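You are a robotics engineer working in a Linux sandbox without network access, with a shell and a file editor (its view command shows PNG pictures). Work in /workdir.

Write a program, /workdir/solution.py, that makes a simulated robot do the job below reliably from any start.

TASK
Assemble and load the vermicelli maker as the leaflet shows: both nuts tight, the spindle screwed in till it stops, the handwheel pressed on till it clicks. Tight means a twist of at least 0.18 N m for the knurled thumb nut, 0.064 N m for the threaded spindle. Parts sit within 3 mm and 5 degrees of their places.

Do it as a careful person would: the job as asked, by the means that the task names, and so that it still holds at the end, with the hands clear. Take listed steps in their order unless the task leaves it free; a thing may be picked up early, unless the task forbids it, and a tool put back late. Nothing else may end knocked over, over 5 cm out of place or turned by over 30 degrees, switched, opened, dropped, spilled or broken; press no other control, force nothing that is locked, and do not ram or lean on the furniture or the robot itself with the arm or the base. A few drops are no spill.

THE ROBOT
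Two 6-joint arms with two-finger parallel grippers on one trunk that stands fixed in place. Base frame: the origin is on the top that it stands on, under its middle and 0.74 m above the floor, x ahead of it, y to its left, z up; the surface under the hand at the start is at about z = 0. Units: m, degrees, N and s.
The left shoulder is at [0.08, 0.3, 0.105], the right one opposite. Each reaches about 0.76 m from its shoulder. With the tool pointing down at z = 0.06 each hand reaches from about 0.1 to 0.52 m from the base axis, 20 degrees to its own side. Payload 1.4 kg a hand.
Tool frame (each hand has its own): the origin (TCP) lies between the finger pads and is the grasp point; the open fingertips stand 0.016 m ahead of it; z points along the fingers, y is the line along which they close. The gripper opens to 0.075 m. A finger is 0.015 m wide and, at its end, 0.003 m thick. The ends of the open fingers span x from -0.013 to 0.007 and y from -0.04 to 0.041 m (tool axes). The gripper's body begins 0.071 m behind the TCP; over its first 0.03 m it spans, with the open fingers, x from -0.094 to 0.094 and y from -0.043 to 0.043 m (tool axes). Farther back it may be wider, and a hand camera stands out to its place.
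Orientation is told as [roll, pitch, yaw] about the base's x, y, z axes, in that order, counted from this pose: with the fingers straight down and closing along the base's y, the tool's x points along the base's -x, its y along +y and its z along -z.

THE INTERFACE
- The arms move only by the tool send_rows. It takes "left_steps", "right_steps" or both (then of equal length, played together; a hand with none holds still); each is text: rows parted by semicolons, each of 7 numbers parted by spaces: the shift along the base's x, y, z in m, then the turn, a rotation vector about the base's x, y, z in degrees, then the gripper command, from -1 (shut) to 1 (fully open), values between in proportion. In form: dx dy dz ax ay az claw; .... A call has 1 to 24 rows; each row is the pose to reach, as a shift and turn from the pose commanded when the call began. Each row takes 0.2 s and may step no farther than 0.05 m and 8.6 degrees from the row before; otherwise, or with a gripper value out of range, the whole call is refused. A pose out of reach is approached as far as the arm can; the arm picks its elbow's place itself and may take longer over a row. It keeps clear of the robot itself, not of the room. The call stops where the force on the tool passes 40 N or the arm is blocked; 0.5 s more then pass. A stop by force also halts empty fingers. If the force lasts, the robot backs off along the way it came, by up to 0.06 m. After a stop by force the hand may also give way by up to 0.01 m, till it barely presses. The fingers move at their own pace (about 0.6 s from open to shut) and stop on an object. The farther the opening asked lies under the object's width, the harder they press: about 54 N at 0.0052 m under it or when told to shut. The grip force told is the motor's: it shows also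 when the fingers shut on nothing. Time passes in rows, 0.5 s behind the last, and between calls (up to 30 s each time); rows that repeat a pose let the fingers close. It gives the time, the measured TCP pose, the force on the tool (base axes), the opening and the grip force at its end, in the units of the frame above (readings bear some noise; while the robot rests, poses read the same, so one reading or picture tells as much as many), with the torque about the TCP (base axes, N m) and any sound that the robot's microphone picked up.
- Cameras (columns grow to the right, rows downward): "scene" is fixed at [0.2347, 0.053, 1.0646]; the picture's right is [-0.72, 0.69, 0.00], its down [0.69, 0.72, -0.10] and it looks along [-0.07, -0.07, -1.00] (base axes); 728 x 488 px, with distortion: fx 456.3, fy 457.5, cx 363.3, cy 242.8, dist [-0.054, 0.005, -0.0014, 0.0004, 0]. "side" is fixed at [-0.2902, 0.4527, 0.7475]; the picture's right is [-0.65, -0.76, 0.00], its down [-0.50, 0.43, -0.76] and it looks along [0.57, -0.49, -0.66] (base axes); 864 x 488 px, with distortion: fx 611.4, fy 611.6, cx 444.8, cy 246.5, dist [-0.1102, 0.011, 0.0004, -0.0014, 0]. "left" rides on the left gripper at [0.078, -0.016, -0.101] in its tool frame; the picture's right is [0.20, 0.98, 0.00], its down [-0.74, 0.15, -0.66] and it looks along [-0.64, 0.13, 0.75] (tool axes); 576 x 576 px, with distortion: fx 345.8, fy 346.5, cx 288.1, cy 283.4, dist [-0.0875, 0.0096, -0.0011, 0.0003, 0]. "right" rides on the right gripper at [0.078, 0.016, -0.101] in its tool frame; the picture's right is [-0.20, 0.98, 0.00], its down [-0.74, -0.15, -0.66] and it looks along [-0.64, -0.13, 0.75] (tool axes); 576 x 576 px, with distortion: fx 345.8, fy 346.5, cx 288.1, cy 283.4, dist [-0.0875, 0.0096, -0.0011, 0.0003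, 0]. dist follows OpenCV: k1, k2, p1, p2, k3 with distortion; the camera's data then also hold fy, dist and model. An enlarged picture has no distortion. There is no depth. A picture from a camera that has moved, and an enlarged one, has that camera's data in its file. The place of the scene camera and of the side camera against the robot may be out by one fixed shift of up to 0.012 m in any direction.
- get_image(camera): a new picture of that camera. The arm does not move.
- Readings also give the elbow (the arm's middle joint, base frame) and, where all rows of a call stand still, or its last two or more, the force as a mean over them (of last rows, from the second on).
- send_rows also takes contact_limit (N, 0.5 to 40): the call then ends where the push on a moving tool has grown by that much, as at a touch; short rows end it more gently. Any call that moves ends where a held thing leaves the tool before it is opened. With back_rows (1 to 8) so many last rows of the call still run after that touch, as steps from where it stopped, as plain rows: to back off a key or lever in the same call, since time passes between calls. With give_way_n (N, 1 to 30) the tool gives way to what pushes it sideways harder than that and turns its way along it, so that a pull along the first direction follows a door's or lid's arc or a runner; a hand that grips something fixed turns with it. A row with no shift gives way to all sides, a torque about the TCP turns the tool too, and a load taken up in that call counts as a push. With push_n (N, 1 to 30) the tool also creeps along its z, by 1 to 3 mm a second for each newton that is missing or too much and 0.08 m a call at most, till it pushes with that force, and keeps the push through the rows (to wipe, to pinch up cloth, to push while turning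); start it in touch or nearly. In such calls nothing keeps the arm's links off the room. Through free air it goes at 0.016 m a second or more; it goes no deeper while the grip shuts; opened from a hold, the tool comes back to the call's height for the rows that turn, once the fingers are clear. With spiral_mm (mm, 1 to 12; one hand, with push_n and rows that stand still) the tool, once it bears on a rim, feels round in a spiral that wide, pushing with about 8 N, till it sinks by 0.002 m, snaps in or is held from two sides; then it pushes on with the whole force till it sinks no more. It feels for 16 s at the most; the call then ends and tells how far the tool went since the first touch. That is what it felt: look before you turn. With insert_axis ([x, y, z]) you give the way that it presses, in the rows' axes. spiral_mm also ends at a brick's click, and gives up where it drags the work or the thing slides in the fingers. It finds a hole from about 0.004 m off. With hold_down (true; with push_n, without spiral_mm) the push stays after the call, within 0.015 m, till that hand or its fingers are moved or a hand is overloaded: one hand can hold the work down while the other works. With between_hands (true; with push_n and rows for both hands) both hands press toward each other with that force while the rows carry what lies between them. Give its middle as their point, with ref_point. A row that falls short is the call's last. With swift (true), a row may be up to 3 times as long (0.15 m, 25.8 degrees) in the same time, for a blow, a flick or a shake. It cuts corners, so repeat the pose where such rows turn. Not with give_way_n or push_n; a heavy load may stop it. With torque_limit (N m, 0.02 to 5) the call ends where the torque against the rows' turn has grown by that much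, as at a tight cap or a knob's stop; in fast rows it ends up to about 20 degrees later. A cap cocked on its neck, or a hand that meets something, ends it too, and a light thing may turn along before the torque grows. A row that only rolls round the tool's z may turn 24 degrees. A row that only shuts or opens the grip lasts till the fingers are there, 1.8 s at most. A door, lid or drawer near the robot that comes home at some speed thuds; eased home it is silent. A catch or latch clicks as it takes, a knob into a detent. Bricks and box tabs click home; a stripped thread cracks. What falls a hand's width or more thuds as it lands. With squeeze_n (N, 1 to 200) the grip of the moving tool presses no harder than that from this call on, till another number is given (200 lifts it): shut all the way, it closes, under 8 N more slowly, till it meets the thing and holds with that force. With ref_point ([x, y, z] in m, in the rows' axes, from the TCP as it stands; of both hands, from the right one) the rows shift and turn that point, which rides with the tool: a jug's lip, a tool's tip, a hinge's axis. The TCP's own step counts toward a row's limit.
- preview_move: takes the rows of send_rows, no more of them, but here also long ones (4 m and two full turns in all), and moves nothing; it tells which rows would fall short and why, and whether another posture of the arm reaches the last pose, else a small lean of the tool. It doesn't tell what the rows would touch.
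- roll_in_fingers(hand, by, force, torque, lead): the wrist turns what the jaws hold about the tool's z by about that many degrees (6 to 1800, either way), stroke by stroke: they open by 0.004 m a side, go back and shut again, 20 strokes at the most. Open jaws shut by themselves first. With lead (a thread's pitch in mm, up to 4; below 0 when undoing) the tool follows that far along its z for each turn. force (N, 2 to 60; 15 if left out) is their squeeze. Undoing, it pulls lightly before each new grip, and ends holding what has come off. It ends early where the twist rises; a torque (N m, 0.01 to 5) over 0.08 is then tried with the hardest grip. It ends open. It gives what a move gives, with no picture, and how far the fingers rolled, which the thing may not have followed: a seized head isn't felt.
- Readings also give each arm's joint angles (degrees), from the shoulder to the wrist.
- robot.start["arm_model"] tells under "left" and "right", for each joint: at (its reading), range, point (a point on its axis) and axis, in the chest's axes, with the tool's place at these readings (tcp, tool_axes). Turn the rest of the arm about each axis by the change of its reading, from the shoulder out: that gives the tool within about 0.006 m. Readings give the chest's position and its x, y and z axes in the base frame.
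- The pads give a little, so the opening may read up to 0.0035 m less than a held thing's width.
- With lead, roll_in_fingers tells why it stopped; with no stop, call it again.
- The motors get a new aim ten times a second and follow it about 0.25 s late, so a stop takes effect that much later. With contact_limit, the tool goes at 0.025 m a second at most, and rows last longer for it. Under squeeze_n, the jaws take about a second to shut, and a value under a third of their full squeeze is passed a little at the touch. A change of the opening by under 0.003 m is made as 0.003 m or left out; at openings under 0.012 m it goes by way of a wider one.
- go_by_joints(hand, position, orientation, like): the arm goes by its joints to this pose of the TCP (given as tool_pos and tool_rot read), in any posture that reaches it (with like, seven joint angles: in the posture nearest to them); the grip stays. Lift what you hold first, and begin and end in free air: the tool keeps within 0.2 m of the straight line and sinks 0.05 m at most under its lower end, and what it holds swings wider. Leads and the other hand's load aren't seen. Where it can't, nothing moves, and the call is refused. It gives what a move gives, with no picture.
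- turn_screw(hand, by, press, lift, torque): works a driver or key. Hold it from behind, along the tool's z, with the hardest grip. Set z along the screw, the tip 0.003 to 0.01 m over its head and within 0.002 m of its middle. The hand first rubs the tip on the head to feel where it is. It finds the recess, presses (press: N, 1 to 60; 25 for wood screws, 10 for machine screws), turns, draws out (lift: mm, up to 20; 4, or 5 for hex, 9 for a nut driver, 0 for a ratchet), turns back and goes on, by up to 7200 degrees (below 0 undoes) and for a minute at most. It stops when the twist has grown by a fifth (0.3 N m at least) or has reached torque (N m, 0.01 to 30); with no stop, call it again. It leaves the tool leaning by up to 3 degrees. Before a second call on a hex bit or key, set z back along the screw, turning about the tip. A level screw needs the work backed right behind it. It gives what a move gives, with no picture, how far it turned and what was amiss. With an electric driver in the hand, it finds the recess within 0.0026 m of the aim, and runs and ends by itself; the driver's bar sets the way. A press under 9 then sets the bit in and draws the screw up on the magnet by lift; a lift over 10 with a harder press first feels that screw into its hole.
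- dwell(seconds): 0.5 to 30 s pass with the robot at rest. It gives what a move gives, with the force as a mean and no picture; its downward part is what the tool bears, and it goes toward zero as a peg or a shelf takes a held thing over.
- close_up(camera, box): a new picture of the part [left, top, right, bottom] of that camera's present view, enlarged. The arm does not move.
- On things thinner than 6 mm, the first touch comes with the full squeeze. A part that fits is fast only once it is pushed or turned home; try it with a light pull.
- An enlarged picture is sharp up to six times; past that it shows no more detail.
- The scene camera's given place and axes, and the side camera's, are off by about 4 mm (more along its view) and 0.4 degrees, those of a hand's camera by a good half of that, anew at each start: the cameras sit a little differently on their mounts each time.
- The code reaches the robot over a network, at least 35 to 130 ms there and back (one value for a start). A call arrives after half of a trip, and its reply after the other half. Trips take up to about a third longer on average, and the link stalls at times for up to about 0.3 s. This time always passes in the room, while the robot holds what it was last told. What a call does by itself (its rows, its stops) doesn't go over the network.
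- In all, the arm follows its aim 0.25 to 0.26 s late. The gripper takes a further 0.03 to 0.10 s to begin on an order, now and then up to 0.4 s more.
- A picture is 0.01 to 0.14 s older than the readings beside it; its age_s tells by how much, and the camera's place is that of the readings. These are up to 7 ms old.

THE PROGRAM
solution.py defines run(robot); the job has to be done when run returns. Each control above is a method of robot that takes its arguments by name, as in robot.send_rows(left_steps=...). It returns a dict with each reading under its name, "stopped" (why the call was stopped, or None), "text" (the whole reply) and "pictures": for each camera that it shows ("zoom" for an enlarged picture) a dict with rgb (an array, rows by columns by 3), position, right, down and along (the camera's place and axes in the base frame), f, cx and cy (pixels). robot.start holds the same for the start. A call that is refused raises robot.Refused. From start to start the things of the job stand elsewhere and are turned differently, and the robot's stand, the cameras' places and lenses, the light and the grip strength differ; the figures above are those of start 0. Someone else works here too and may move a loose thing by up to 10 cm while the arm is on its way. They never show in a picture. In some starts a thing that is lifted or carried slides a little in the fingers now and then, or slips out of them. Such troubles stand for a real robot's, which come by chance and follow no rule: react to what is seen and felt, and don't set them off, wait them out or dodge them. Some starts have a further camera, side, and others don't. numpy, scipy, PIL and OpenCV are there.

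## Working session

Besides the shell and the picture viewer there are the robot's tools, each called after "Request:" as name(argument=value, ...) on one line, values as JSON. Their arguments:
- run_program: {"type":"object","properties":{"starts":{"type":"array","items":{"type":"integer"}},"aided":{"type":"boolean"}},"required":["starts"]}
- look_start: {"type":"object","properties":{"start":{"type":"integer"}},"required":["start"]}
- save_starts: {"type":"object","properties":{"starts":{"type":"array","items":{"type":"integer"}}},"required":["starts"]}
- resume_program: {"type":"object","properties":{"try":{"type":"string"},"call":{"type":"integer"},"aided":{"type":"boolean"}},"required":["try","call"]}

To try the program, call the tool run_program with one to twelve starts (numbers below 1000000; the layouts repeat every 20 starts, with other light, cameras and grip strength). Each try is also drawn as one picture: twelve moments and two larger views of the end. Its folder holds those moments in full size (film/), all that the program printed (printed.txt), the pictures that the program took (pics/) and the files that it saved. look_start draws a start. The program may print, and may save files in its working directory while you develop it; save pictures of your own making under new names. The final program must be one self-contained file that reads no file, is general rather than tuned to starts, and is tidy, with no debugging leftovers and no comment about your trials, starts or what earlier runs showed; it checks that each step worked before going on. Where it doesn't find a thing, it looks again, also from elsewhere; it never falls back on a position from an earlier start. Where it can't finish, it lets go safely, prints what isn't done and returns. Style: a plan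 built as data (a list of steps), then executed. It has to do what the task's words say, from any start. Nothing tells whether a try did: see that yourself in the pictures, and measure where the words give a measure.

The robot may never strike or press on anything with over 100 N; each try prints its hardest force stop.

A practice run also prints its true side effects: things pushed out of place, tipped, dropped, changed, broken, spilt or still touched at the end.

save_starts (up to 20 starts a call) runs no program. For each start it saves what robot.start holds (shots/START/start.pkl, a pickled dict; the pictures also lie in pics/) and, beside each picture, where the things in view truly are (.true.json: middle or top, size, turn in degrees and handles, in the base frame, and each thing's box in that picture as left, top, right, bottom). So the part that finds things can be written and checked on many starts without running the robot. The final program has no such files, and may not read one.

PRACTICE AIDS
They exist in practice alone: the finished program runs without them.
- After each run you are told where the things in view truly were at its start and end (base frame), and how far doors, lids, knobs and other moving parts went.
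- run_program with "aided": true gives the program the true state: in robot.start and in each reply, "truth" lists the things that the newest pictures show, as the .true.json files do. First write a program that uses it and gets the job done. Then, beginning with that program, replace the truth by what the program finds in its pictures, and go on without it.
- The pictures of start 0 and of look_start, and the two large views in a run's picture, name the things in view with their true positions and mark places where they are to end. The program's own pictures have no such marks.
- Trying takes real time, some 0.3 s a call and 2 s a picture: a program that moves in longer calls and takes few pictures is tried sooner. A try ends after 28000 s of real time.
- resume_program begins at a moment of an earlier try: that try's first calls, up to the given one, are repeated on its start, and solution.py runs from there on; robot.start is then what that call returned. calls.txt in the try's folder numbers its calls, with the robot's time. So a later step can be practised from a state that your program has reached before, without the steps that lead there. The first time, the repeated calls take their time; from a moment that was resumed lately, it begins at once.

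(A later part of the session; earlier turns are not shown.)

```bash
cd /workdir/work; cat p4_view.py p5_chain.py p6_arm.py
```

```text
# ---------------------------------------------------------------- pictures and model fitting

def camera_pose(picture):
    axes = np.array([picture["right"], picture["down"], picture["along"]], float).T
    return pose(picture["position"], Rotation.from_matrix(axes).as_matrix())


class View:
    """A picture without distortion, and where its camera stood."""

    def __init__(self, picture, place=None):
        self.T = camera_pose(picture) if place is None else place
        self.f, self.centre = float(picture["f"]), np.array([picture["cx"], picture["cy"]], float)
        self.rgb = np.ascontiguousarray(picture["rgb"], np.uint8)
        if picture.get("dist") is not None:
            lens = np.array([[self.f, 0, self.centre[0]], [0, picture.get("fy", self.f), self.centre[1]], [0, 0, 1]])
            ideal = lens.copy()
            ideal[1, 1] = self.f
            self.rgb = cv2.undistort(self.rgb, lens, np.array(picture["dist"], float), None, ideal)
        self.size = np.array(self.rgb.shape[1::-1])
        self.blurs = {}

    @property
    def eye(self):
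        return self.T[:3, 3]

    def project(self, points):
        local = apply(inv(self.T), np.atleast_2d(points))
        return self.centre + self.f * local[:, :2] / np.maximum(local[:, 2:], 1e-3), local[:, 2]

    def on_level(self, pixel, z):
        ray = self.T[:3, :3] @ np.append((np.asarray(pixel) - self.centre) / self.f, 1.0)
        return self.eye + ray * (z - self.eye[2]) / ray[2]

    def inside(self, pixels, margin=3):
        return np.all((pixels >= margin) & (pixels <= self.size - 1 - margin), axis=-1)

    def blurred(self, sigma):
        if sigma not in self.blurs:
            self.blurs[sigma] = cv2.GaussianBlur(self.rgb.astype(np.float32), (0, 0), sigma)
        return self.blurs[sigma]

    def sample(self, pixels, sigma=1.0):
        pixels = np.ascontiguousarray(pixels, np.float32)
        grid = pixels if pixels.ndim == 3 else pixels[None]
        values = cv2.remap(self.blurred(sigma), grid, None, cv2.INTER_LINEAR, borderMode=cv2.BORDER_REPLICATE)
        return values if pixels.ndim == 3 else values[0]


class Outline:
    """The visible edge points of a placed shape in one view: pixels, normals and how they move with the shape."""

    def __init__(self, shape, T, view, blockers=(), spacing=7.0):
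        eye = apply(inv(T), view.eye)
        points, ways = shape.edges(eye, max(spacing * np.linalg.norm(eye) / view.f, 0.0008))
        seen = ~shape.hides(points, eye, -0.0003)
        self.index = np.flatnonzero(seen)
        points, ways = apply(T, points[seen]), ways[seen] @ T[:3, :3].T
        pixels, depth = view.project(points)
        seen = view.inside(pixels) & (depth > 0.02)
        for other, place in blockers:
            back = inv(place)
            seen[seen] = ~other.hides(apply(back, points[seen]), apply(back, view.eye), 0.0003)
        self.index, self.points, self.pixels, depth = self.index[seen], points[seen], pixels[seen], depth[seen]
        along = view.project(self.points + 1e-4 * ways[seen])[0] - self.pixels
        along /= np.linalg.norm(along, axis=1, keepdims=True) + 1e-12
        self.normals = np.c_[-along[:, 1], along[:, 0]]
        slope = -np.sum(self.normals * (self.pixels - view.centre), axis=1)
        pull = (np.c_[view.f * self.normals, slope] / depth[:, None]) @ view.T[:3, :3].T
        self.jacobian = np.c_[pull, np.cross(self.points - T[:3, 3], pull)]
        self.view = view

    def profiles(self, reach, stride):
        """Edge strength across each point, at offsets from -reach to reach strides."""
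        steps = np.arange(-reach - 1, reach + 2) * stride
        across = self.pixels[:, None] + steps[None, :, None] * self.normals[:, None]
        along = 2.0 * stride * np.c_[self.normals[:, 1], -self.normals[:, 0]][:, None]
        colour = sum(self.view.sample(across + k * along, 0.9 * stride) for k in (-1, 0, 1)) / 3
        return np.linalg.norm(colour[:, 2:] - colour[:, :-2], axis=2)

    def match(self, reach, stride):
        """For each point the offset (pixels) to the likeliest edge, and how clear that edge is (0 to 1)."""
        strength = self.profiles(reach + 1, stride)
        before, here, after = strength[:, :-2], strength[:, 1:-1], strength[:, 2:]
        clear = np.where((here >= before) & (here > after), here ** 2 / (here ** 2 + 100.0), 0.0)
        steps = np.arange(-reach, reach + 1)
        best = np.argmax(clear * np.exp(-0.5 * (steps / (0.8 * reach)) ** 2), axis=1)
        row = np.arange(len(best))
        a, b, c = before[row, best], here[row, best], after[row, best]
        fine = np.clip(0.5 * (a - c) / np.minimum(a - 2 * b + c, -1e-6), -0.5, 0.5)
        return (steps[best] + fine) * stride, clear[row, best]

    def best_shift(self, radius):
        """The shift in pixels, within a radius, that lays the outline on the picture's edges."""
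        scale = max(radius / 20.0, 1.5)
        small = cv2.resize(self.view.rgb, None, fx=1 / scale, fy=1 / scale, interpolation=cv2.INTER_AREA)
        reach = int(np.ceil(radius / scale))
        maps = np.pad(edge_maps(small), ((0, 0), (reach + 1, reach + 1), (reach + 1, reach + 1)))
        total = np.zeros((2 * reach + 1, 2 * reach + 1), np.float32)
        cells = np.rint((self.pixels + 0.5) / scale - 0.5).astype(int) + 1
        for (u, v), k in zip(cells, direction_bins(self.normals)):
            total += maps[k, v:v + 2 * reach + 1, u:u + 2 * reach + 1]
        steps = np.arange(-reach, reach + 1)
        total *= 1 - 0.1 * (steps[:, None] ** 2 + steps ** 2) / reach ** 2
        v, u = np.unravel_index(np.argmax(total), total.shape)
        return np.array([steps[u], steps[v]]) * scale


def direction_bins(normals):
    return np.rint(np.arctan2(normals[:, 1], normals[:, 0]) / np.pi * 8).astype(int) % 8


def edge_maps(rgb):
    """For eight directions, how clearly (0 to 1) each pixel lies on an edge across that direction."""
    image = cv2.GaussianBlur(rgb.astype(np.float32), (0, 0), 0.7)
    gx, gy = cv2.Sobel(image, -1, 1, 0) / 4, cv2.Sobel(image, -1, 0, 1) / 4
    xx, xy, yy = (gx * gx).sum(axis=2), (gx * gy).sum(axis=2), (gy * gy).sum(axis=2)
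    maps = []
    for t in np.arange(8) * np.pi / 8:
        power = np.cos(t) ** 2 * xx + 2 * np.cos(t) * np.sin(t) * xy + np.sin(t) ** 2 * yy
        maps.append(power / (xx + yy + 200.0) * (power / (xx + yy + 1e-3)) ** 3)
    return np.array(maps, np.float32)


def stiffness(shift, turn, axes=None):
    """A prior on a pose from its spreads (m, degrees; one number or three along the given axes)."""
    axes = np.eye(3) if axes is None else axes[:3, :3]
    out = np.zeros((6, 6))
    out[:3, :3] = axes @ np.diag(np.ones(3) / np.square(shift)) @ axes.T
    out[3:, 3:] = axes @ np.diag(np.ones(3) / np.square(np.radians(turn))) @ axes.T
    return out


class Fit:
    """A fitted pose, with the share of the outline that lies on edges and the information that the fit holds."""

    def __init__(self, T, score, count, information):
        self.T, self.score, self.count, self.information = T, score, count, information


def fit(shape, guess, views, prior, blockers=(), search=0.0, coarse=3):
    """Lay a shape on the edges in the views, starting from a guess that may be off by search (m) across the view."""
    T = guess.copy()
    if search:
        first = Outline(shape, T, views[0], blockers)
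        if len(first.pixels) >= 10:
            depth = np.median(views[0].project(first.points)[1])
            shift = first.best_shift(search * views[0].f / depth) * depth / views[0].f
            T = shifted(T, views[0].T[:3, :2] @ shift)
    information, score, count = np.zeros((6, 6)), 0.0, 0
    for stride in [s for s in (4.0, 3.0, 2.0) if s <= coarse for _ in range(3)] + [1.0] * 4:
        outlines = [o for o in (Outline(shape, T, view, blockers) for view in views) if len(o.pixels)]
        count = sum(len(o.pixels) for o in outlines)
        if count < 10:
            return Fit(guess, 0.0, count, np.zeros((6, 6)))
        offset, clear = np.hstack([o.match(4, stride) for o in outlines])
        J = np.vstack([o.jacobian for o in outlines])
        away = np.r_[T[:3, 3] - guess[:3, 3], np.radians(rotvec(T[:3, :3] @ guess[:3, :3].T))]
        step = np.zeros(6)
        for width in (3.0, 2.0, 1.2, 1.0):
            weight = clear / (1 + ((offset - J @ step) / (width * stride)) ** 2) ** 2 / (2.0 * stride) ** 2
            information = J.T @ (weight[:, None] * J)
            step = np.linalg.solve(information + prior, J.T @ (weight * offset) - prior @ away)
        T = turned(shifted(T, step[:3]), np.degrees(step[3:]))
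        score = float(np.mean(clear * np.exp(-0.5 * ((offset - J @ step) / 1.3) ** 2)))
    return Fit(T, score, count, information)


# ---------------------------------------------------------------- arm kinematics

class Chain:
    """The six joints of one arm (degrees), from the model that the robot tells at the start."""

    JOINTS = [0, 1, 3, 4, 5, 6]

    def __init__(self, start, side):
        model = start["arm_model"][side]
        chest = pose(start["chest position"], np.array(start["chest axes"], float).T)
        self.rest = np.array(model["at"], float)[self.JOINTS]
        self.low, self.high = np.array(model["range"], float)[self.JOINTS].T
        self.points = apply(chest, np.array(model["point"])[self.JOINTS])
        self.axes = np.array([chest[:3, :3] @ unit(model["axis"][j]) for j in self.JOINTS])
        self.tool = chest @ pose(model["tcp"], Rotation.from_matrix(np.array(model["tool_axes"]).T).as_matrix())
        self.base = self.points[0]

    def links(self, q):
        """The tool's pose, and each joint's point and axis."""
        R, t, points, axes = np.eye(3), np.zeros(3), [], []
        for point, axis, turn in zip(self.points, self.axes, q - self.rest):
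            points.append(R @ point + t)
            axes.append(R @ axis)
            R = R @ rot(axis * turn)
            t = points[-1] - R @ point
        return pose(t, R) @ self.tool, np.array(points), np.array(axes)

    def forward(self, q):
        return self.links(q)[0]

    def jacobian(self, q):
        """The tool's pose, and its shift (m) and turn (degrees) per degree of each joint."""
        T, points, axes = self.links(q)
        return T, np.r_[np.radians(np.cross(axes, T[:3, 3] - points)).T, axes.T]

    def solve(self, T, seed=None):
        """Joint angles for a tool pose, and whether they reach it."""
        if seed is None:
            wrist = apply(T, [-0.044, 0, -0.17]) - self.base
            seed = np.array([np.degrees(np.arctan2(wrist[1], wrist[0])) * np.sign(self.axes[0][2]), 10, 90, 60, 90, 0])
        q = np.array(seed, float)
        scale = np.array([300.0] * 3 + [1.0] * 3)
        for _ in range(25):
            now, J = self.jacobian(q)
            miss = scale * difference(T, now)
            if np.abs(miss).max() < 0.003:
                return q, True
            J = scale[:, None] * J
            step = np.linalg.solve(J.T @ J + 1e-3 * np.eye(6), J.T @ miss)
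            q += step * min(1.0, 30 / np.abs(step).max())
        return q, False

    def margin(self, q):
        """How far (degrees) the joints stay from their ends and the elbow from being stretched or folded."""
        return float(min((q - self.low).min(), (self.high - q).min(), q[2] - 25, 155 - q[2]))

    def loads(self, q):
        """Roughly the torque (N m) that the arm's weight puts on each joint."""
        T, points, axes = self.links(q)
        centres = np.array([points[1], (points[1] + points[2]) / 2, (points[2] + points[3]) / 2, points[3], points[4],
                            apply(T, [-0.04, 0, -0.11])])
        weights = 9.8 * np.array([0.0, 1.3, 1.0, 0.45, 0.4, 0.8])
        levers = np.array([weights[j:] @ (centres[j:] - points[j]) for j in range(6)])
        return np.sum(np.cross(levers, -UP) * axes, axis=1)


class Errors:
    """How the true tool differs from the read one: joint offsets, flex, play, the tool's seat and the arm's foot."""

    SPREAD = np.r_[[2.5] * 6, 0.01, 0.15, 0.3, 0.6, 0.6, 0.01, 0.01, 0.01, 0.01, 0.3, 0.3, 0.01,
                   [1.5] * 3, [0.4] * 3, 8.0, 8.0, 2.0, 0.5, 0.5, 0.5]

    def __init__(self, chain, values=None):
        self.chain = chain
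        self.values = np.zeros(30) if values is None else values
        self.offset, self.flex, self.play, seat, foot = self.values.reshape(5, 6)
        self.seat = pose(seat[:3] / 1000, rot(seat[3:]))
        self.foot = turned(pose(foot[:3] / 1000), foot[3:], chain.base)

    def bend(self, loads):
        return self.offset + self.flex * loads + self.play * np.tanh(loads / 0.15)

    def true(self, q, loads=None):
        bend = self.bend(self.chain.loads(q) if loads is None else loads)
        return self.foot @ self.chain.forward(q + bend) @ self.seat

    def joints(self, T, seed=None):
        """The joint readings at which the tool truly has this pose, and their distance from the joints' ends."""
        bent, found = self.chain.solve(inv(self.foot) @ T @ inv(self.seat), seed)
        if not found:
            return bent, -90.0
        q = bent - self.bend(self.chain.loads(bent - self.offset))
        return q, self.chain.margin(q)

    def fitted(self, sightings):
        """The errors that best explain pairs of joint readings and true tool poses."""
        loads = [self.chain.loads(q) for q, _ in sightings]
        scale = np.array([1400.0] * 3 + [5.0] * 3)

        def misses(values):
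            errors = Errors(self.chain, values)
            return np.concatenate([scale * difference(T, errors.true(q, load)) for (q, T), load in zip(sightings, loads)]
                                  + [values / self.SPREAD])

        return Errors(self.chain, least_squares(misses, self.values, loss="soft_l1", max_nfev=20).x)


# ---------------------------------------------------------------- cameras and arms

class Trouble(Exception):
    """Something did not work out; the step may be tried again."""


class Eye:
    """One camera: T is where it is believed to be, stand where it last saw the stand."""

    def __init__(self, robot, name):
        picture = robot.start["pictures"][name]
        self.robot, self.name, self.first = robot, name, View(picture)
        self.T, self.stand = self.first.T, None
        self.radial = np.zeros(2) if picture.get("dist") is None else np.array(picture["dist"][:2])

    def whole(self):
        return View(self.robot.get_image(camera=self.name)["pictures"][self.name], self.T)

    def zoom(self, points):
        """An enlarged picture that covers the points, as far as the camera sees them."""
        local = apply(inv(self.T), points)
        flat = np.clip(local[:, :2] / np.maximum(local[:, 2:], 0.02), -1.3, 1.3)
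        r2 = np.sum(flat ** 2, axis=1, keepdims=True)
        pixels = self.first.centre + self.first.f * flat * (1 + self.radial[0] * r2 + self.radial[1] * r2 ** 2)
        size = self.first.size
        low, high = np.clip(pixels.min(axis=0), 0, size), np.clip(pixels.max(axis=0), 0, size)
        span = size * max(((high - low) / size).max(), 1 / 6)
        low = np.clip((low + high - span) / 2, 0, size - span)
        box = [int(v) for v in (*low, *(low + span))]
        return View(self.robot.close_up(camera=self.name, box=box)["pictures"]["zoom"], self.T)


def around(centre, reach):
    """Points on a ball."""
    ways = box_corners((-1, -1, -1), (1, 1, 1)) / np.sqrt(3)
    return centre + reach * np.vstack([ways, np.eye(3), -np.eye(3)])


class Arm:
    """One arm. Its methods take and give true poses; the path is laid out in joint readings."""

    STICTION = np.array([0.4, 0.5, -0.5, 0.7, 0.6, 0.5])
    ROOMY = 0.028

    def __init__(self, cell, side):
        self.cell, self.side, self.mirror = cell, side, 1 if side == "right" else -1
        self.chain = Chain(cell.robot.start, side)
        self.errors = Errors(self.chain)
        self.eye = Eye(cell.robot, side)
        self.load, self.held, self.opening = None, None, FULL_OPENING
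        self.mount = np.eye(4)
        self.update(cell.robot.start)
        self.aim = self.q
        self.calibrate_mount()
        self.update(cell.robot.start)

    def update(self, reading):
        angles = Rotation.from_euler("xyz", reading[self.side + "_tool_rot"], degrees=True)
        self.read = pose(reading[self.side + "_tool_pos"], angles.as_matrix() @ TOOL_DOWN)
        self.q = self.chain.solve(self.read, np.array(reading[self.side + "_joint angles"])[Chain.JOINTS])[0]
        self.T = self.errors.true(self.q)
        self.eye.T = self.T @ self.mount
        self.gap = float(reading[self.side + "_finger_gap"])
        self.reading = reading

    def calibrate_mount(self):
        """Find where the camera truly sits from its view of the open fingertips."""
        view = self.eye.first
        self.mount = view.T = inv(self.read) @ view.T
        found = fit(fingertip_edges(), np.eye(4), [view], stiffness(0.003, 0.2), search=0.006)
        if found.score > 0.5 and self.gap > FULL_OPENING - 0.001:
            self.mount = inv(found.T) @ self.mount

    # ------------------------------------------------ the space that it takes up

    def body(self, q=None, with_camera=True):
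        """Hand and links as placed shapes."""
        q = self.q if q is None else q
        joints = self.chain.links(q)[1]
        links = [(Shape().tube(-30, 1000 * np.linalg.norm(b - a) + 30, 38), upright(a, b - a))
                 for a, b in zip(joints[1:4], joints[2:5])]
        return [(hand_shape(round(self.gap * 1000), self.mirror, with_camera), self.errors.true(q))] + links

    def distances(self, q, obstacles, gap=None, spacing=10, loaded=True):
        """How far the points of hand, forearm and load are from the obstacles; fingertips may come nearer."""
        T, joints = self.errors.true(q), self.chain.links(q)[1]
        hand = hand_skin(round((self.gap if gap is None else gap) * 1000), self.mirror, spacing)
        links = np.vstack([np.linspace(joints[2], joints[3], 10), np.linspace(joints[3], joints[4], 4)])
        links = (links[:, None] + around(0, 0.04)).reshape(-1, 3)
        points, allowance = [apply(T, hand), links], [0.006 * np.clip(1 + hand[:, 2] / 0.025, 0, 1), np.zeros(len(links))]
        if loaded and self.load:
            points.append(apply(T @ self.held, self.load.shape.edges(UP, 0.008)[0]))
            allowance.append(np.full(len(points[-1]), 0.003))
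        own = np.minimum(from_segment(points[0], joints[1], joints[2]) - 0.04,
                         from_segment(points[0], joints[0] - 0.06 * UP, joints[0] + 0.04 * UP) - 0.052)
        return np.concatenate([obstacles.distance(np.vstack(points)) + np.concatenate(allowance), np.minimum(own, FAR)])

    def clearance(self, q, obstacles, **how):
        return float(self.distances(q, obstacles, **how).min())

    def reach(self, T, seed=None):
        """Joint readings for a true pose, or None."""
        q, margin = self.errors.joints(T, seed)
        return q if margin > 3.0 else None

    # ------------------------------------------------ paths

    def paced(self, corners, pace):
        """Rows along a joint path; pace is the share of the greatest step, for all or for each leg."""
        rows = []
        for a, b, share in zip(corners, corners[1:], np.broadcast_to(pace, len(corners) - 1)):
            poses = [self.chain.forward(q) for q in np.linspace(a, b, 7)]
            steps = np.array([difference(n, m) for m, n in zip(poses, poses[1:])])
            need = 6 * max(np.linalg.norm(steps[:, :3], axis=1).max() / 0.04, np.linalg.norm(steps[:, 3:], axis=1).max() / 7.5)
            rows += list(np.linspace(a, b, int(need / share) + 2)[1:])
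        return rows

    def line(self, goal, count=None, start=None):
        """Joint readings along the straight way to a true pose."""
        path = [self.aim if start is None else start]
        origin = self.errors.true(path[0])
        step = difference(goal, origin)
        count = count or int(max(np.linalg.norm(step[:3]) / 0.01, np.linalg.norm(step[3:]) / 4)) + 1
        for k in range(1, count + 1):
            q, margin = self.errors.joints(between(origin, goal, k / count), path[-1])
            if margin < 1.5:
                raise Trouble(f"the {self.side} hand can't reach that far")
            path.append(q)
        return path[1:]

    def way_out(self, q, obstacles):
        """Short steps from a tight spot into free room."""
        path = [q]
        ways = [unit([np.cos(t), np.sin(t), 0.3]) for t in np.arange(8) * np.pi / 4] + [UP]
        while len(path) < 20 and self.clearance(path[-1], obstacles) < self.ROOMY:
            T = self.errors.true(path[-1])
            outward = np.cross(unit(np.append((T[:3, 3] - self.chain.base)[:2], 0)), UP)
            options = [self.errors.joints(turned(shifted(T, 0.012 * way), lean * outward), path[-1])
                       for way in ways for lean in (0, 3)]
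            options = [n for n, margin in options if margin > min(3.0, self.chain.margin(path[-1]))]
            if not options:
                break
            path.append(min(options, key=lambda n: np.exp(-self.distances(n, obstacles) / 0.006).sum()))
        return path

    def route(self, goal, obstacles):
        """Rows that lead to the goal's joint readings, clear of the obstacles."""
        out, back = self.way_out(self.aim, obstacles), self.way_out(goal, obstacles)[::-1]
        need = min(0.02, self.clearance(out[-1], obstacles) - 0.002, self.clearance(back[0], obstacles) - 0.002)
        lift, random = np.array([0, -10, 0, 3, 0, 0]), np.random.default_rng(0)
        middle = (out[-1] + back[0]) / 2
        detours = [[]] + [via for k in (1, 2, 3) for via in ([middle + k * lift], [out[-1] + k * lift, back[0] + k * lift])]
        detours += [[end + 2 * lift + random.normal(0, 12, 6) for end in (out[-1], back[0])] for _ in range(150)]
        for via in detours:
            corners = [out[-1], *via, back[0]]
            if all(self.chain.margin(q) > 3 for q in via) and all(
                    self.clearance(q, obstacles) > need for q in self.paced(corners, 0.5)):
                pace = [0.45] * (len(out) - 1) + [0.55 if self.load else 0.8] * (len(via) + 1) + [0.45] * (len(back) - 1)
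                return self.paced(out + via + back, pace)
        raise Trouble(f"no free way for the {self.side} arm")

    # ------------------------------------------------ moving

    def run(self, path, openings=None, **options):
        """Play rows of joint readings. Gives whether they ran to their end."""
        openings = [self.opening] * len(path) if openings is None else openings
        for first in range(0, len(path), 24):
            origin, part = self.chain.forward(self.aim), slice(first, first + 24)
            rows = [[*difference(self.chain.forward(q), origin), 2 * opening / FULL_OPENING - 1]
                    for q, opening in zip(path[part], openings[part])]
            text = ";".join(" ".join(f"{value:.5f}" for value in row) for row in rows)
            reply = self.cell.note(self.cell.robot.send_rows(**{self.side + "_steps": text}, **options))
            self.aim, self.opening = path[part][-1], openings[part][-1]
            if reply["stopped"] or "out of reach" in reply["text"]:
                self.aim = self.q
                return False
        return True

    def follow(self, path, **options):
        if not self.run(path, **options):
            raise Trouble(f"the {self.side} arm was stopped: {self.reading['stopped']}")

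    def travel(self, goal):
        if np.abs(goal - self.aim).max() > 0.5:
            self.follow(self.route(goal, self.cell.obstacles(self)))

    def glide(self, goal):
        self.follow(self.line(goal))

    def trembling(self, path, first, last):
        """The path with a small to and fro in every joint, which keeps the joints from sticking."""
        sizes = np.linspace(first, last, len(path))
        return [q + self.STICTION * size * (-1) ** k for k, (q, size) in enumerate(zip(path, sizes))] + [path[-1]]

    def settle(self, goal, within=0.001):
        """Come to rest on a true pose in free air."""
        for _ in range(3):
            way = self.line(goal)
            self.follow(way + self.trembling([way[-1]] * 16, 1.9, 0.6))
            self.aim = self.aim + 0.7 * (self.q - self.aim)
            if np.linalg.norm(self.T[:3, 3] - goal[:3, 3]) < within:
                break

    def grip(self, opening, **options):
        self.follow([self.aim] * 2, openings=[opening] * 2, **options)
```

```bash
cd /workdir/work; cat p7_cell.py p8_find.py p9_job.py
```

```text
# ---------------------------------------------------------------- the workplace

class Thing:
    def __init__(self, name, shape, T):
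        self.name, self.shape, self.T = name, shape, T
        self.kind = name.split()[-1]

    @property
    def middle(self):
        return apply(self.T, (self.shape.low + self.shape.high) / 2)

    @property
    def radius(self):
        return float(np.max(self.shape.high - self.shape.low) / 2 * 1.2)


class Cell:
    """The robot and what is known of the things round it. Mounted parts are placed in the stand's frame."""

    def __init__(self, robot):
        self.robot = robot
        self.arms = [Arm(self, "left"), Arm(self, "right")]
        self.scene = Eye(robot, "scene")
        self.stand, self.mounted, self.loose, self.fixed = None, {}, {}, {}
        self.fixed["table"] = Thing("table", Shape().block((-900, -900, -100), (1200, 900, 0), edges=False), np.eye(4))
        self.fixed["mast"] = Thing("mast", Shape().tube(0, 600, 50), np.eye(4))

    def note(self, reading):
        for arm in self.arms:
            arm.update(reading)
        return reading

    def other(self, arm):
        return self.arms[arm is self.arms[0]]

    def assembly(self):
        return Group([(SHAPES["stand"], np.eye(4))] + [(part.shape, part.T) for part in self.mounted.values()])

    def things(self, without=()):
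        placed = [(t.shape, t.T) for t in (*self.fixed.values(), *self.loose.values()) if t not in without]
        return placed + ([] if self.stand is None else [(self.assembly(), self.stand)])

    def obstacles(self, arm, without=(), with_arm=True):
        other = self.other(arm)
        load = [(other.load.shape, other.T @ other.held)] if other.load else []
        return Group(self.things(without) + (other.body() + load if with_arm else []))

    def hands(self, eye, without=None):
        """What of the robot and its loads can hide things from a camera."""
        loads = [(arm.load.shape, arm.T @ arm.held) for arm in self.arms if arm.load and arm.load is not without]
        return loads + [piece for arm in self.arms for piece in arm.body(with_camera=arm.eye is not eye)]

    def park(self, arm):
        arm.travel(arm.reach(pose([0.2, arm.chain.base[1], 0.25], leaning(0, 32))))

    # ------------------------------------------------ looking

    def viewpoints(self, arm, target, distances, elevations, swings=range(-75, 76, 15)):
        """Reachable joint readings from which the arm's camera has the target in clear view."""
        home = heading(arm.chain.base - target)
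        for distance, elevation, side, aside in itertools.product(distances, elevations, swings, (12, 24)):
            camera = target + distance * (rot([0, 0, home + side]) @ rot([0, -elevation, 0]))[:, 0]
            R = leaning(home + side + 180, 90 - elevation - aside)
            q = arm.reach(pose(camera - R @ arm.mount[:3, 3], R))
            if q is not None:
                yield q, camera

    def see_stand(self, eye, views, search=0.0, loose=(0.004, 0.5, 2.0)):
        """Fit the assembly in a camera's pictures, from where it was seen last."""
        shift, lean, turn = loose
        prior = stiffness(shift, (lean, lean, turn))
        blockers = self.hands(eye) + [(t.shape, t.T) for t in self.loose.values()]
        guess = self.stand if eye.stand is None else eye.stand
        found = fit(self.assembly(), guess, views, prior, blockers, search)
        if search:
            found = fit(self.assembly(), found.T, views, prior, blockers, coarse=2)
        return found

    def stand_corners(self):
        height = max([0.165] + [corners_of(p.shape, p.T)[:, 2].max() for p in self.mounted.values()])
        return apply(self.stand, np.vstack([box_corners((-0.07, -0.095, 0), (0.07, 0.095, 0.01)),
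                                            box_corners((-0.02, -0.08, 0.1), (0.02, 0.08, height + 0.01))]))

    def calibrate(self, arm):
        """Learn the arm's errors from its camera's views of the stand."""
        sightings, target = [], apply(self.stand, [0, 0, 0.07])
        for distance, elevation, side in ((0.33, 40, 0), (0.28, 50, -45), (0.24, 55, 0), (0.28, 50, 45), (0.3, 25, 45),
                                          (0.24, 35, 10), (0.3, 25, -40)):
            obstacles = self.obstacles(arm)
            options = self.viewpoints(arm, target, [distance], [elevation, elevation - 8], [side, 0.7 * side, 0.4 * side])
            q = next((q for q, _ in options if arm.clearance(q, obstacles) > 0.03), None)
            if q is None:
                continue
            arm.travel(q)
            arm.eye.stand = None
            rough = len(sightings) < 2
            view = arm.eye.whole() if rough else arm.eye.zoom(self.stand_corners())
            found = self.see_stand(arm.eye, [view], 0.045 if rough else 0.012, (0.02, 4.0, 4.0))
            if found.score > 0.5:
                sightings.append((arm.q, self.stand @ inv(found.T) @ arm.T))
                arm.errors = arm.errors.fitted(sightings)
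                arm.update(arm.reading)
        arm.eye.stand = None
        if len(sightings) < 3:
            raise Trouble(f"the {arm.side} camera did not see the stand")


# ---------------------------------------------------------------- finding things

def attitudes(kind):
    """Turns in which a loose part may be lying."""
    def tipped(by, count, period=360):
        return [rot([0, 0, k * period / count]) @ rot([by, 0, 0]) for k in range(count)]

    if kind == "crossbar":
        return tipped(0, 12, 180)
    ways = tipped(0, 1) + tipped(14, 6)
    if kind == "nut":
        ways += tipped(32, 8) + tipped(50, 8)
    if kind in ("dough", "barrel"):
        ways += tipped(90, 8, 180)
    return ways


def identify(kind, view, point, blockers):
    """The pose of a part near a point that fits a picture best."""
    shape, pixel, found = SHAPES[kind], view.project(point)[0][0], []
    middle = (shape.low + shape.high) / 2
    for R in attitudes(kind):
        height = -((shape.edges(UP, 0.004)[0] - middle) @ R[2]).min()
        floor = 0.008 if R[2, 2] > 0.999 else 0.0
        guess = pose(view.on_level(pixel, floor + height) - R @ middle, R)
        found.append(fit(shape, guess, [view], stiffness((0.01, 0.01, 0.005), 10), blockers, search=0.008))
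    return max(found, key=lambda f: f.score + 0.03 * (tilt(f.T) < 4))


TRUE = {"die": "die", "barrel": "press barrel", "dough": "dough", "piston": "piston", "crossbar": "crossbar", "nut": "nut", "spindle": "threaded spindle", "handwheel": "handwheel"}
def survey(cell):
    for arm in cell.arms: cell.park(arm)
    whole = cell.scene.whole(); truth = DBG['truth']; truth = truth['things'] if isinstance(truth, dict) else truth
    by = lambda n: [t for t in truth if t['name'].endswith(n)]
    if cell.stand is None:
        t = by('stand')[0]; cell.stand = pose([*t['centre'][:2], 0], rot([0, 0, t['yaw'] + 90]))
        view = cell.scene.zoom(cell.stand_corners())
        F = cell.see_stand(cell.scene, [view], 0.025, (0.02, 1.0, 3.0)); keep('stand', cell.assembly(), F.T, [view])
        cell.scene.T = cell.stand @ inv(F.T) @ cell.scene.T; log('scene', round(F.score, 2), dd(F.T, cell.stand))
        y = cell.stand[1, 3] * 1000
        cell.fixed['wall'] = Thing('wall', Shape().block((-900, y + 585, 0), (1200, y + 900, 900), edges=False), np.eye(4))
        t = by('leaflet')[0]
        cell.fixed['leaflet'] = Thing('leaflet', Shape().hull([(x, y, z) for y in (-210, 210) for x, z in ((-97, 0), (97, 0), (97, 265))]), pose([*t['centre'][:2], 0], rot([0, 0, t['yaw'] + 90])))
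        for n in ('barrel board', 'spindle board'):
            t = by(n)[0]; cell.fixed[n] = Thing(n, SHAPES['board'], pose([*t['centre'][:2], 0], rot([0, 0, t['yaw'] + 90])))
        for n in ('napkin', 't-shirt'):
            for t in by(n): cell.fixed[n] = Thing(n, Shape().hull([(1000 * c[0], 1000 * c[1], z) for c in t['corners'] for z in (0, 1000 * t['top_z'])]), np.eye(4))
        for side in (1, -1):
            v = cell.scene.zoom(apply(cell.stand, box_corners((-.14, side * .08, 0), (.29, side * .43, .05))))
    cell.loose = {}
    for kind, n in TRUE.items():
        for k, t in enumerate(by(n)):
            if np.linalg.norm(np.array(t['centre'][:2]) - cell.stand[:2, 3]) < .07: continue
            name = kind if kind != 'nut' else f'{k} nut'
            if kind == 'spindle':
                T = pose(np.array(t['centre']) - .047 * UP); cell.fixed['holder'] = Thing('holder', SHAPES['holder'], T)
            else:
                view = cell.scene.zoom(around(np.array(t['centre']), .08 if kind == 'crossbar' else .05))
                F = identify(kind, view, np.array(t['centre']), cell.hands(cell.scene)); T = F.T; keep('id' + kind, SHAPES[kind], T, [view])
                log(name, round(F.score, 2), F.count, mm(Thing(name, SHAPES[kind], T).middle - t['centre']), 'tilt', round(tilt(T)), t['tilt'])
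            cell.loose[name] = Thing(name, SHAPES[kind], T)


# ---------------------------------------------------------------- the job

@dataclass
class Step:
    """One picture of the leaflet. Places are in the stand's frame (m)."""
    part: str
    action: str
    place: tuple
    mouth: float
    onto: str = None
    above_rim: bool = False


PLAN = [
    Step("die", "lay", (0, 0, 0.050), mouth=0.056, above_rim=True),
    Step("barrel", "lay", (0, 0, 0.054), mouth=0.068, onto="die"),
    Step("dough", "lay", (0, 0, 0.054), mouth=0.122, onto="barrel", above_rim=True),
    Step("piston", "lay", (0, 0, 0.112), mouth=0.122, onto="barrel"),
    Step("crossbar", "lay", (0, 0, 0.141), mouth=0.163),
    Step("right nut", "screw", (0, -POST / 1000, 0.151), mouth=0.163),
    Step("left nut", "screw", (0, POST / 1000, 0.151), mouth=0.163),
    Step("spindle", "screw", (0, 0, 0.135), mouth=0.157, onto="crossbar"),
    Step("handwheel", "press", (0, 0, 0.215), mouth=0.229, onto="spindle"),
]
HOVER = 0.005


class Worker:
    """Carries out one step with whichever arm suits it; the other arm watches."""

    def __init__(self, cell, step):
        self.cell, self.step = cell, step
        self.kind = step.part.split()[-1]
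        self.shape, self.grip = SHAPES[self.kind], GRIPS[self.kind]
        self.arm = self.part = None

    @property
    def centre(self):
        """Where the opening for the part is, in the stand's frame."""
        under = self.cell.mounted.get(self.step.onto)
        if under is None:
            return np.array([*self.step.place[:2], self.step.mouth])
        axis = under.T[:3, 2] if self.step.onto != "crossbar" else UP
        return under.T[:3, 3] + axis * (self.step.mouth - under.T[2, 3]) / axis[2]

    def opening(self, more):
        return min(max(self.grip.width + more, 0.014), FULL_OPENING)

    # ------------------------------------------------ choosing how to hold it

    def lowest(self, held):
        """How deep the hand may carry the part."""
        if not self.step.above_rim:
            return self.step.place[2]
        tips = apply(inv(held), box_corners((-0.007, 0, 0.016), (0.005, 0, 0.016)))[:, 2].min()
        return max(self.step.place[2], self.step.mouth - tips + 0.0015)

    def placings(self, arm, held):
        """For each turn of the part about its axis: how well the arm can put it in, and the tool's pose over the mouth."""
        obstacles = self.cell.obstacles(arm, without=[self.part], with_arm=False)
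        for spin in (0, 180) if self.kind == "crossbar" else range(-180, 180, 10):
            high, low = (self.cell.stand @ pose([*self.centre[:2], z], rot([0, 0, spin])) @ inv(held)
                         for z in (self.step.mouth + HOVER, self.lowest(held)))
            if not -0.4 < np.dot(-high[:2, 0], unit(high[:2, 3] - arm.chain.base[:2])) + np.hypot(*high[:2, 2]):
                continue
            joints = [arm.reach(T) for T in (shifted(high, 0.012 * UP), low)]
            if all(q is not None for q in joints):
                room = min(arm.clearance(q, obstacles, gap=self.opening(0.008), spacing=6, loaded=False) for q in joints)
                yield min(room, 0.016) + self.comfort(arm, joints), spin, high

    @staticmethod
    def comfort(arm, joints):
        return 0.0002 * min(12, *(arm.chain.margin(q) for q in joints)) - 0.00002 * abs(joints[0][5])

    def pickings(self, arm, lean, sideways):
        """For each way round the lying part: how well the arm can take it, and the tool's pose in the part's frame."""
        obstacles = self.cell.obstacles(arm, without=[self.part], with_arm=False)
        for spin in self.grip.spins:
            hold = self.grip.tool(spin, lean, sideways)
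            tool = self.part.T @ hold
            if tool[2, 2] > -0.45:
                continue
            joints = [arm.reach(T) for T in (tool, tool @ pose([0, 0, -0.045]), shifted(tool, 0.035 * UP))]
            if all(q is not None for q in joints):
                room = min(arm.clearance(q, obstacles, gap=self.opening(0.022)) for q in joints[:2])
                yield min(room, 0.016) + self.comfort(arm, joints) - 0.004 * abs(tool[2, 1]), hold

    def choose_hold(self):
        """The arm and the hold that suit both the picking and the placing."""
        options = []
        for arm in sorted(self.cell.arms, key=lambda a: np.linalg.norm(a.chain.base - self.part.middle)):
            for lean, sideways in itertools.product(self.grip.leans, self.grip.sideways):
                picking = max(self.pickings(arm, lean, sideways), key=lambda o: o[0], default=None)
                placing = picking and max(self.placings(arm, inv(picking[1])), key=lambda o: o[0], default=None)
                if placing:
                    options.append((min(picking[0], placing[0]) + 0.2 * (picking[0] + placing[0]), arm, picking[1]))
                    log('  hold', arm.side, lean, sideways, mm(picking[0]), mm(placing[0])) #dbg
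            if options and max(o[0] for o in options) > 0.009:
                break
        if not options:
            raise Trouble(f"no way to take the {self.kind}")
        return max(options, key=lambda o: o[0])[1:]

    # ------------------------------------------------ picking

    def see_part(self, search):
        """Fit the lying part in a new picture of the working hand."""
        cell, part = self.cell, self.part
        view = self.arm.eye.zoom(around(part.middle, part.radius + search + 0.005))
        blockers = cell.hands(self.arm.eye) + [(t.shape, t.T) for t in cell.loose.values() if t is not part]
        if self.kind == "spindle" and "holder" in cell.fixed:
            shape = Group([(self.shape, np.eye(4)), (SHAPES["holder"], np.eye(4))])
        else:
            shape = self.shape
        prior = stiffness((0.005, 0.005, 0.003), 5.0)
        found = fit(shape, part.T, [view], prior, blockers, search)
        found = fit(shape, found.T, [view], prior, blockers, coarse=2)
        log('  see', self.kind, round(found.score, 2), found.count, dd(found.T, part.T), 'z', mm(found.T[2, 3]), 'tilt', round(tilt(found.T), 1)); keep('see' + self.kind, shape, found.T, [view], blockers) #dbg
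        if found.score < 0.4:
            raise Trouble(f"the {self.kind} is not where it was")
        part.T = found.T

    def pick(self):
        cell = self.cell
        self.part = min((t for t in cell.loose.values() if t.kind == self.kind), key=lambda t: tilt(t.T))
        arm, hold = self.choose_hold()
        self.arm = arm
        cell.park(cell.other(arm))
        arm.grip(self.opening(0.022))
        over = [arm.reach(self.part.T @ hold @ pose([0, 0, -back])) for back in (0.1, 0.08, 0.06, 0.045)]
        arm.travel(next(q for q in over if q is not None))
        self.see_part(0.015)
        arm.glide(self.part.T @ hold @ pose([0, 0, -0.035]))
        self.see_part(0.004)
        tool = self.part.T @ hold
        arm.settle(tool @ pose([0, 0, -0.025]), within=0.002)
        arm.follow(arm.trembling(arm.line(tool, 16), 1.4, 0.9))
        log('  at grip', dd(arm.T, tool)) #dbg
        arm.held = inv(arm.T) @ self.part.T
        arm.grip(0.0, squeeze_n=self.grip.squeeze)
        arm.follow([arm.aim] * 3)
        log('  gap', mm(arm.gap), arm.reading[arm.side + '_grasp_force'], dd(arm.T, tool)) #dbg
        if not -0.005 < arm.gap - self.grip.width < 0.004:
            arm.grip(self.opening(0.022))
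            arm.glide(tool @ pose([0, 0, -0.04]))
            raise Trouble(f"the fingers missed the {self.kind}")
        arm.load, arm.held = cell.loose.pop(self.part.name), inv(hold)
        arm.follow(arm.line(shifted(tool, 0.035 * UP), 8))
        self.see_load()

    def see_load(self):
        """Fit the held part in the picture of its own hand."""
        arm = self.arm
        T = arm.T @ arm.held
        view = arm.eye.zoom(around(apply(T, (self.shape.low + self.shape.high) / 2), self.part.radius + 0.008))
        blockers = self.cell.hands(arm.eye, without=arm.load)
        prior = stiffness((0.003, 0.001, 0.003), (2.0, 8.0, 2.0), arm.T)
        found = fit(self.shape, T, [view], prior, blockers, search=0.004)
        log('  load', self.kind, round(found.score, 2), found.count, dd(inv(arm.T) @ found.T, arm.held), 'gap', mm(arm.gap)); keep('load' + self.kind, self.shape, found.T, [view], blockers) #dbg
        if found.score > 0.4:
            arm.held = inv(arm.T) @ found.T

    # ------------------------------------------------ placing

    def post_watcher(self, joints):
        """Bring the other hand's camera to where it sees the mouth from another side, clear of these postures."""
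        cell, arm, watcher = self.cell, self.arm, self.cell.other(self.arm)
        target = apply(cell.stand, self.centre)
        worker = Group([piece for q in joints for piece in arm.body(q)])
        obstacles = Group(cell.things() + [(worker, np.eye(4))])
        hiding = Group(cell.things() + arm.body(joints[0]))
        wanted = apply(arm.errors.true(joints[0]) @ arm.held, self.shape.edges(UP, 0.008)[0])
        own_ray = apply(arm.errors.true(joints[0]), arm.mount[:3, 3]) - target

        def worth(option):
            q, camera = option
            apart = np.sin(np.radians(angle((camera - target) * (1, 1, 0), own_ray * (1, 1, 0))))
            return (1 - hiding.hides(wanted, camera, 0.001).mean() + 0.6 * apart - np.linalg.norm(camera - target)
                    + 10 * self.comfort(watcher, [q]))

        options = sorted(cell.viewpoints(watcher, target, (0.27, 0.32, 0.37), (20, 32)), key=worth, reverse=True)
        q = next((q for q, _ in options if watcher.clearance(q, obstacles) > 0.03), None)
        if q is None:
            raise Trouble("no place to watch from")
        watcher.grip(FULL_OPENING)
        watcher.travel(q)
        watcher.eye.stand = None

    def sight(self, wide=False):
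        """Measure with both hand cameras where the part is in the stand's frame."""
        cell, arm = self.cell, self.arm
        views, eyes = [], (cell.other(arm).eye, arm.eye)
        for eye in eyes:
            if wide:
                view = eye.zoom(cell.stand_corners())
                found = cell.see_stand(eye, [view], 0.012)
                log('  wide', eye.name, round(found.score, 2), found.count, dd(found.T, cell.stand)); keep('wide' + eye.name, cell.assembly(), found.T, [view], cell.hands(eye)) #dbg
                if found.score < 0.4:
                    raise Trouble("the stand is not where it was")
                eye.stand = found.T
            seen = cell.stand if eye.stand is None else eye.stand
            middle = self.centre + [0, 0, 0.25 * self.shape.high[2]]
            view = eye.zoom(around(apply(seen, middle), max(0.045, self.part.radius + 0.012)))
            found = cell.see_stand(eye, [view], loose=(0.001, 0.15, 0.3))
            log('  near', eye.name, round(found.score, 2), found.count, dd(found.T, seen)); keep('near' + eye.name, cell.assembly(), found.T, [view], cell.hands(eye)) #dbg
            eye.stand = found.T
            view.T = inv(found.T) @ view.T
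            views.append(view)
        cell.stand = arm.eye.stand
        back = inv(cell.stand)
        blockers = [(cell.assembly(), np.eye(4)), (hand_shape(round(arm.gap * 1000), arm.mirror, False), back @ arm.T)]
        guess = back @ arm.T @ arm.held if arm.load else self.part.T
        found = fit(self.shape, guess, views, stiffness(0.003, 4.0), blockers)
        log('  part', round(found.score, 2), found.count, dd(found.T, guess), 'at', mm(found.T[:3, 3] - self.centre), 'tilt', round(tilt(found.T), 1)); keep('part' + self.kind, self.shape, found.T, views, blockers) #dbg
        if arm.load:
            arm.held = inv(arm.T) @ cell.stand @ found.T
        return found

    def tool_for(self, height):
        """The tool's pose that has the held part upright over the mouth, its foot at this height."""
        arm, stand = self.arm, self.cell.stand
        T = levelled(inv(stand) @ arm.T @ arm.held, [*self.centre[:2], height])
        if self.kind == "crossbar":
            T = turned(T, [0, 0, -wrap(heading(T[:3, 0]), 180)])
        return stand @ T @ inv(arm.held)

    def line_up(self, wide):
        """Hover the part just over the mouth, by sight."""
        for attempt in range(3):
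            T = self.sight(wide and not attempt).T
            off = np.linalg.norm(T[:2, 3] - self.centre[:2])
            if off < 0.001 and tilt(T) < 1.0 and T[2, 3] < self.step.mouth + HOVER + 0.002:
                break
            self.arm.settle(self.tool_for(self.step.mouth + HOVER))

    def bring(self):
        cell, arm = self.cell, self.arm
        _, _, hover = max(self.placings(arm, arm.held), key=lambda o: o[0])
        q = arm.reach(shifted(hover, 0.008 * UP))
        self.post_watcher([q])
        arm.travel(q)
        self.line_up(True)

    def lower(self, height, size=1.4):
        arm = self.arm
        goal = self.tool_for(height)
        count = int(np.clip(np.linalg.norm(goal[:3, 3] - arm.errors.true(arm.aim)[:3, 3]) / 0.0007, 10, 22))
        arm.follow(arm.trembling(arm.line(goal, count), size, size * 0.7))
        log('  lowered', dd(arm.T, goal), arm.reading[arm.side + '_ft_force']) #dbg

    def let_go(self):
        cell, arm = self.cell, self.arm
        self.part.T = inv(cell.stand) @ arm.T @ arm.held
        arm.grip(self.opening(0.008))
        arm.load = None
        arm.follow(arm.line(arm.errors.true(arm.aim) @ pose([0, 0, -0.02]), 5))

    def lay(self):
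        arm, step = self.arm, self.step
        for attempt in range(4):
            self.lower(step.mouth - 0.005)
            if self.sight().T[2, 3] < step.mouth - 0.002:
                break
            arm.settle(self.tool_for(step.mouth + HOVER))
            self.line_up(False)
        else:
            raise Trouble(f"the {self.kind} does not go in")
        self.lower(self.lowest(arm.held) - 0.001)
        self.sight()
        self.let_go()
        self.part.T[2, 3] = step.place[2]
        self.part.T = self.sight().T
        self.cell.mounted[step.part] = self.part


def raise_arms(cell):
    for arm in cell.arms:
        arm.glide(pose([0.36, arm.chain.base[1], 0.2], leaning(0, 25)))
```

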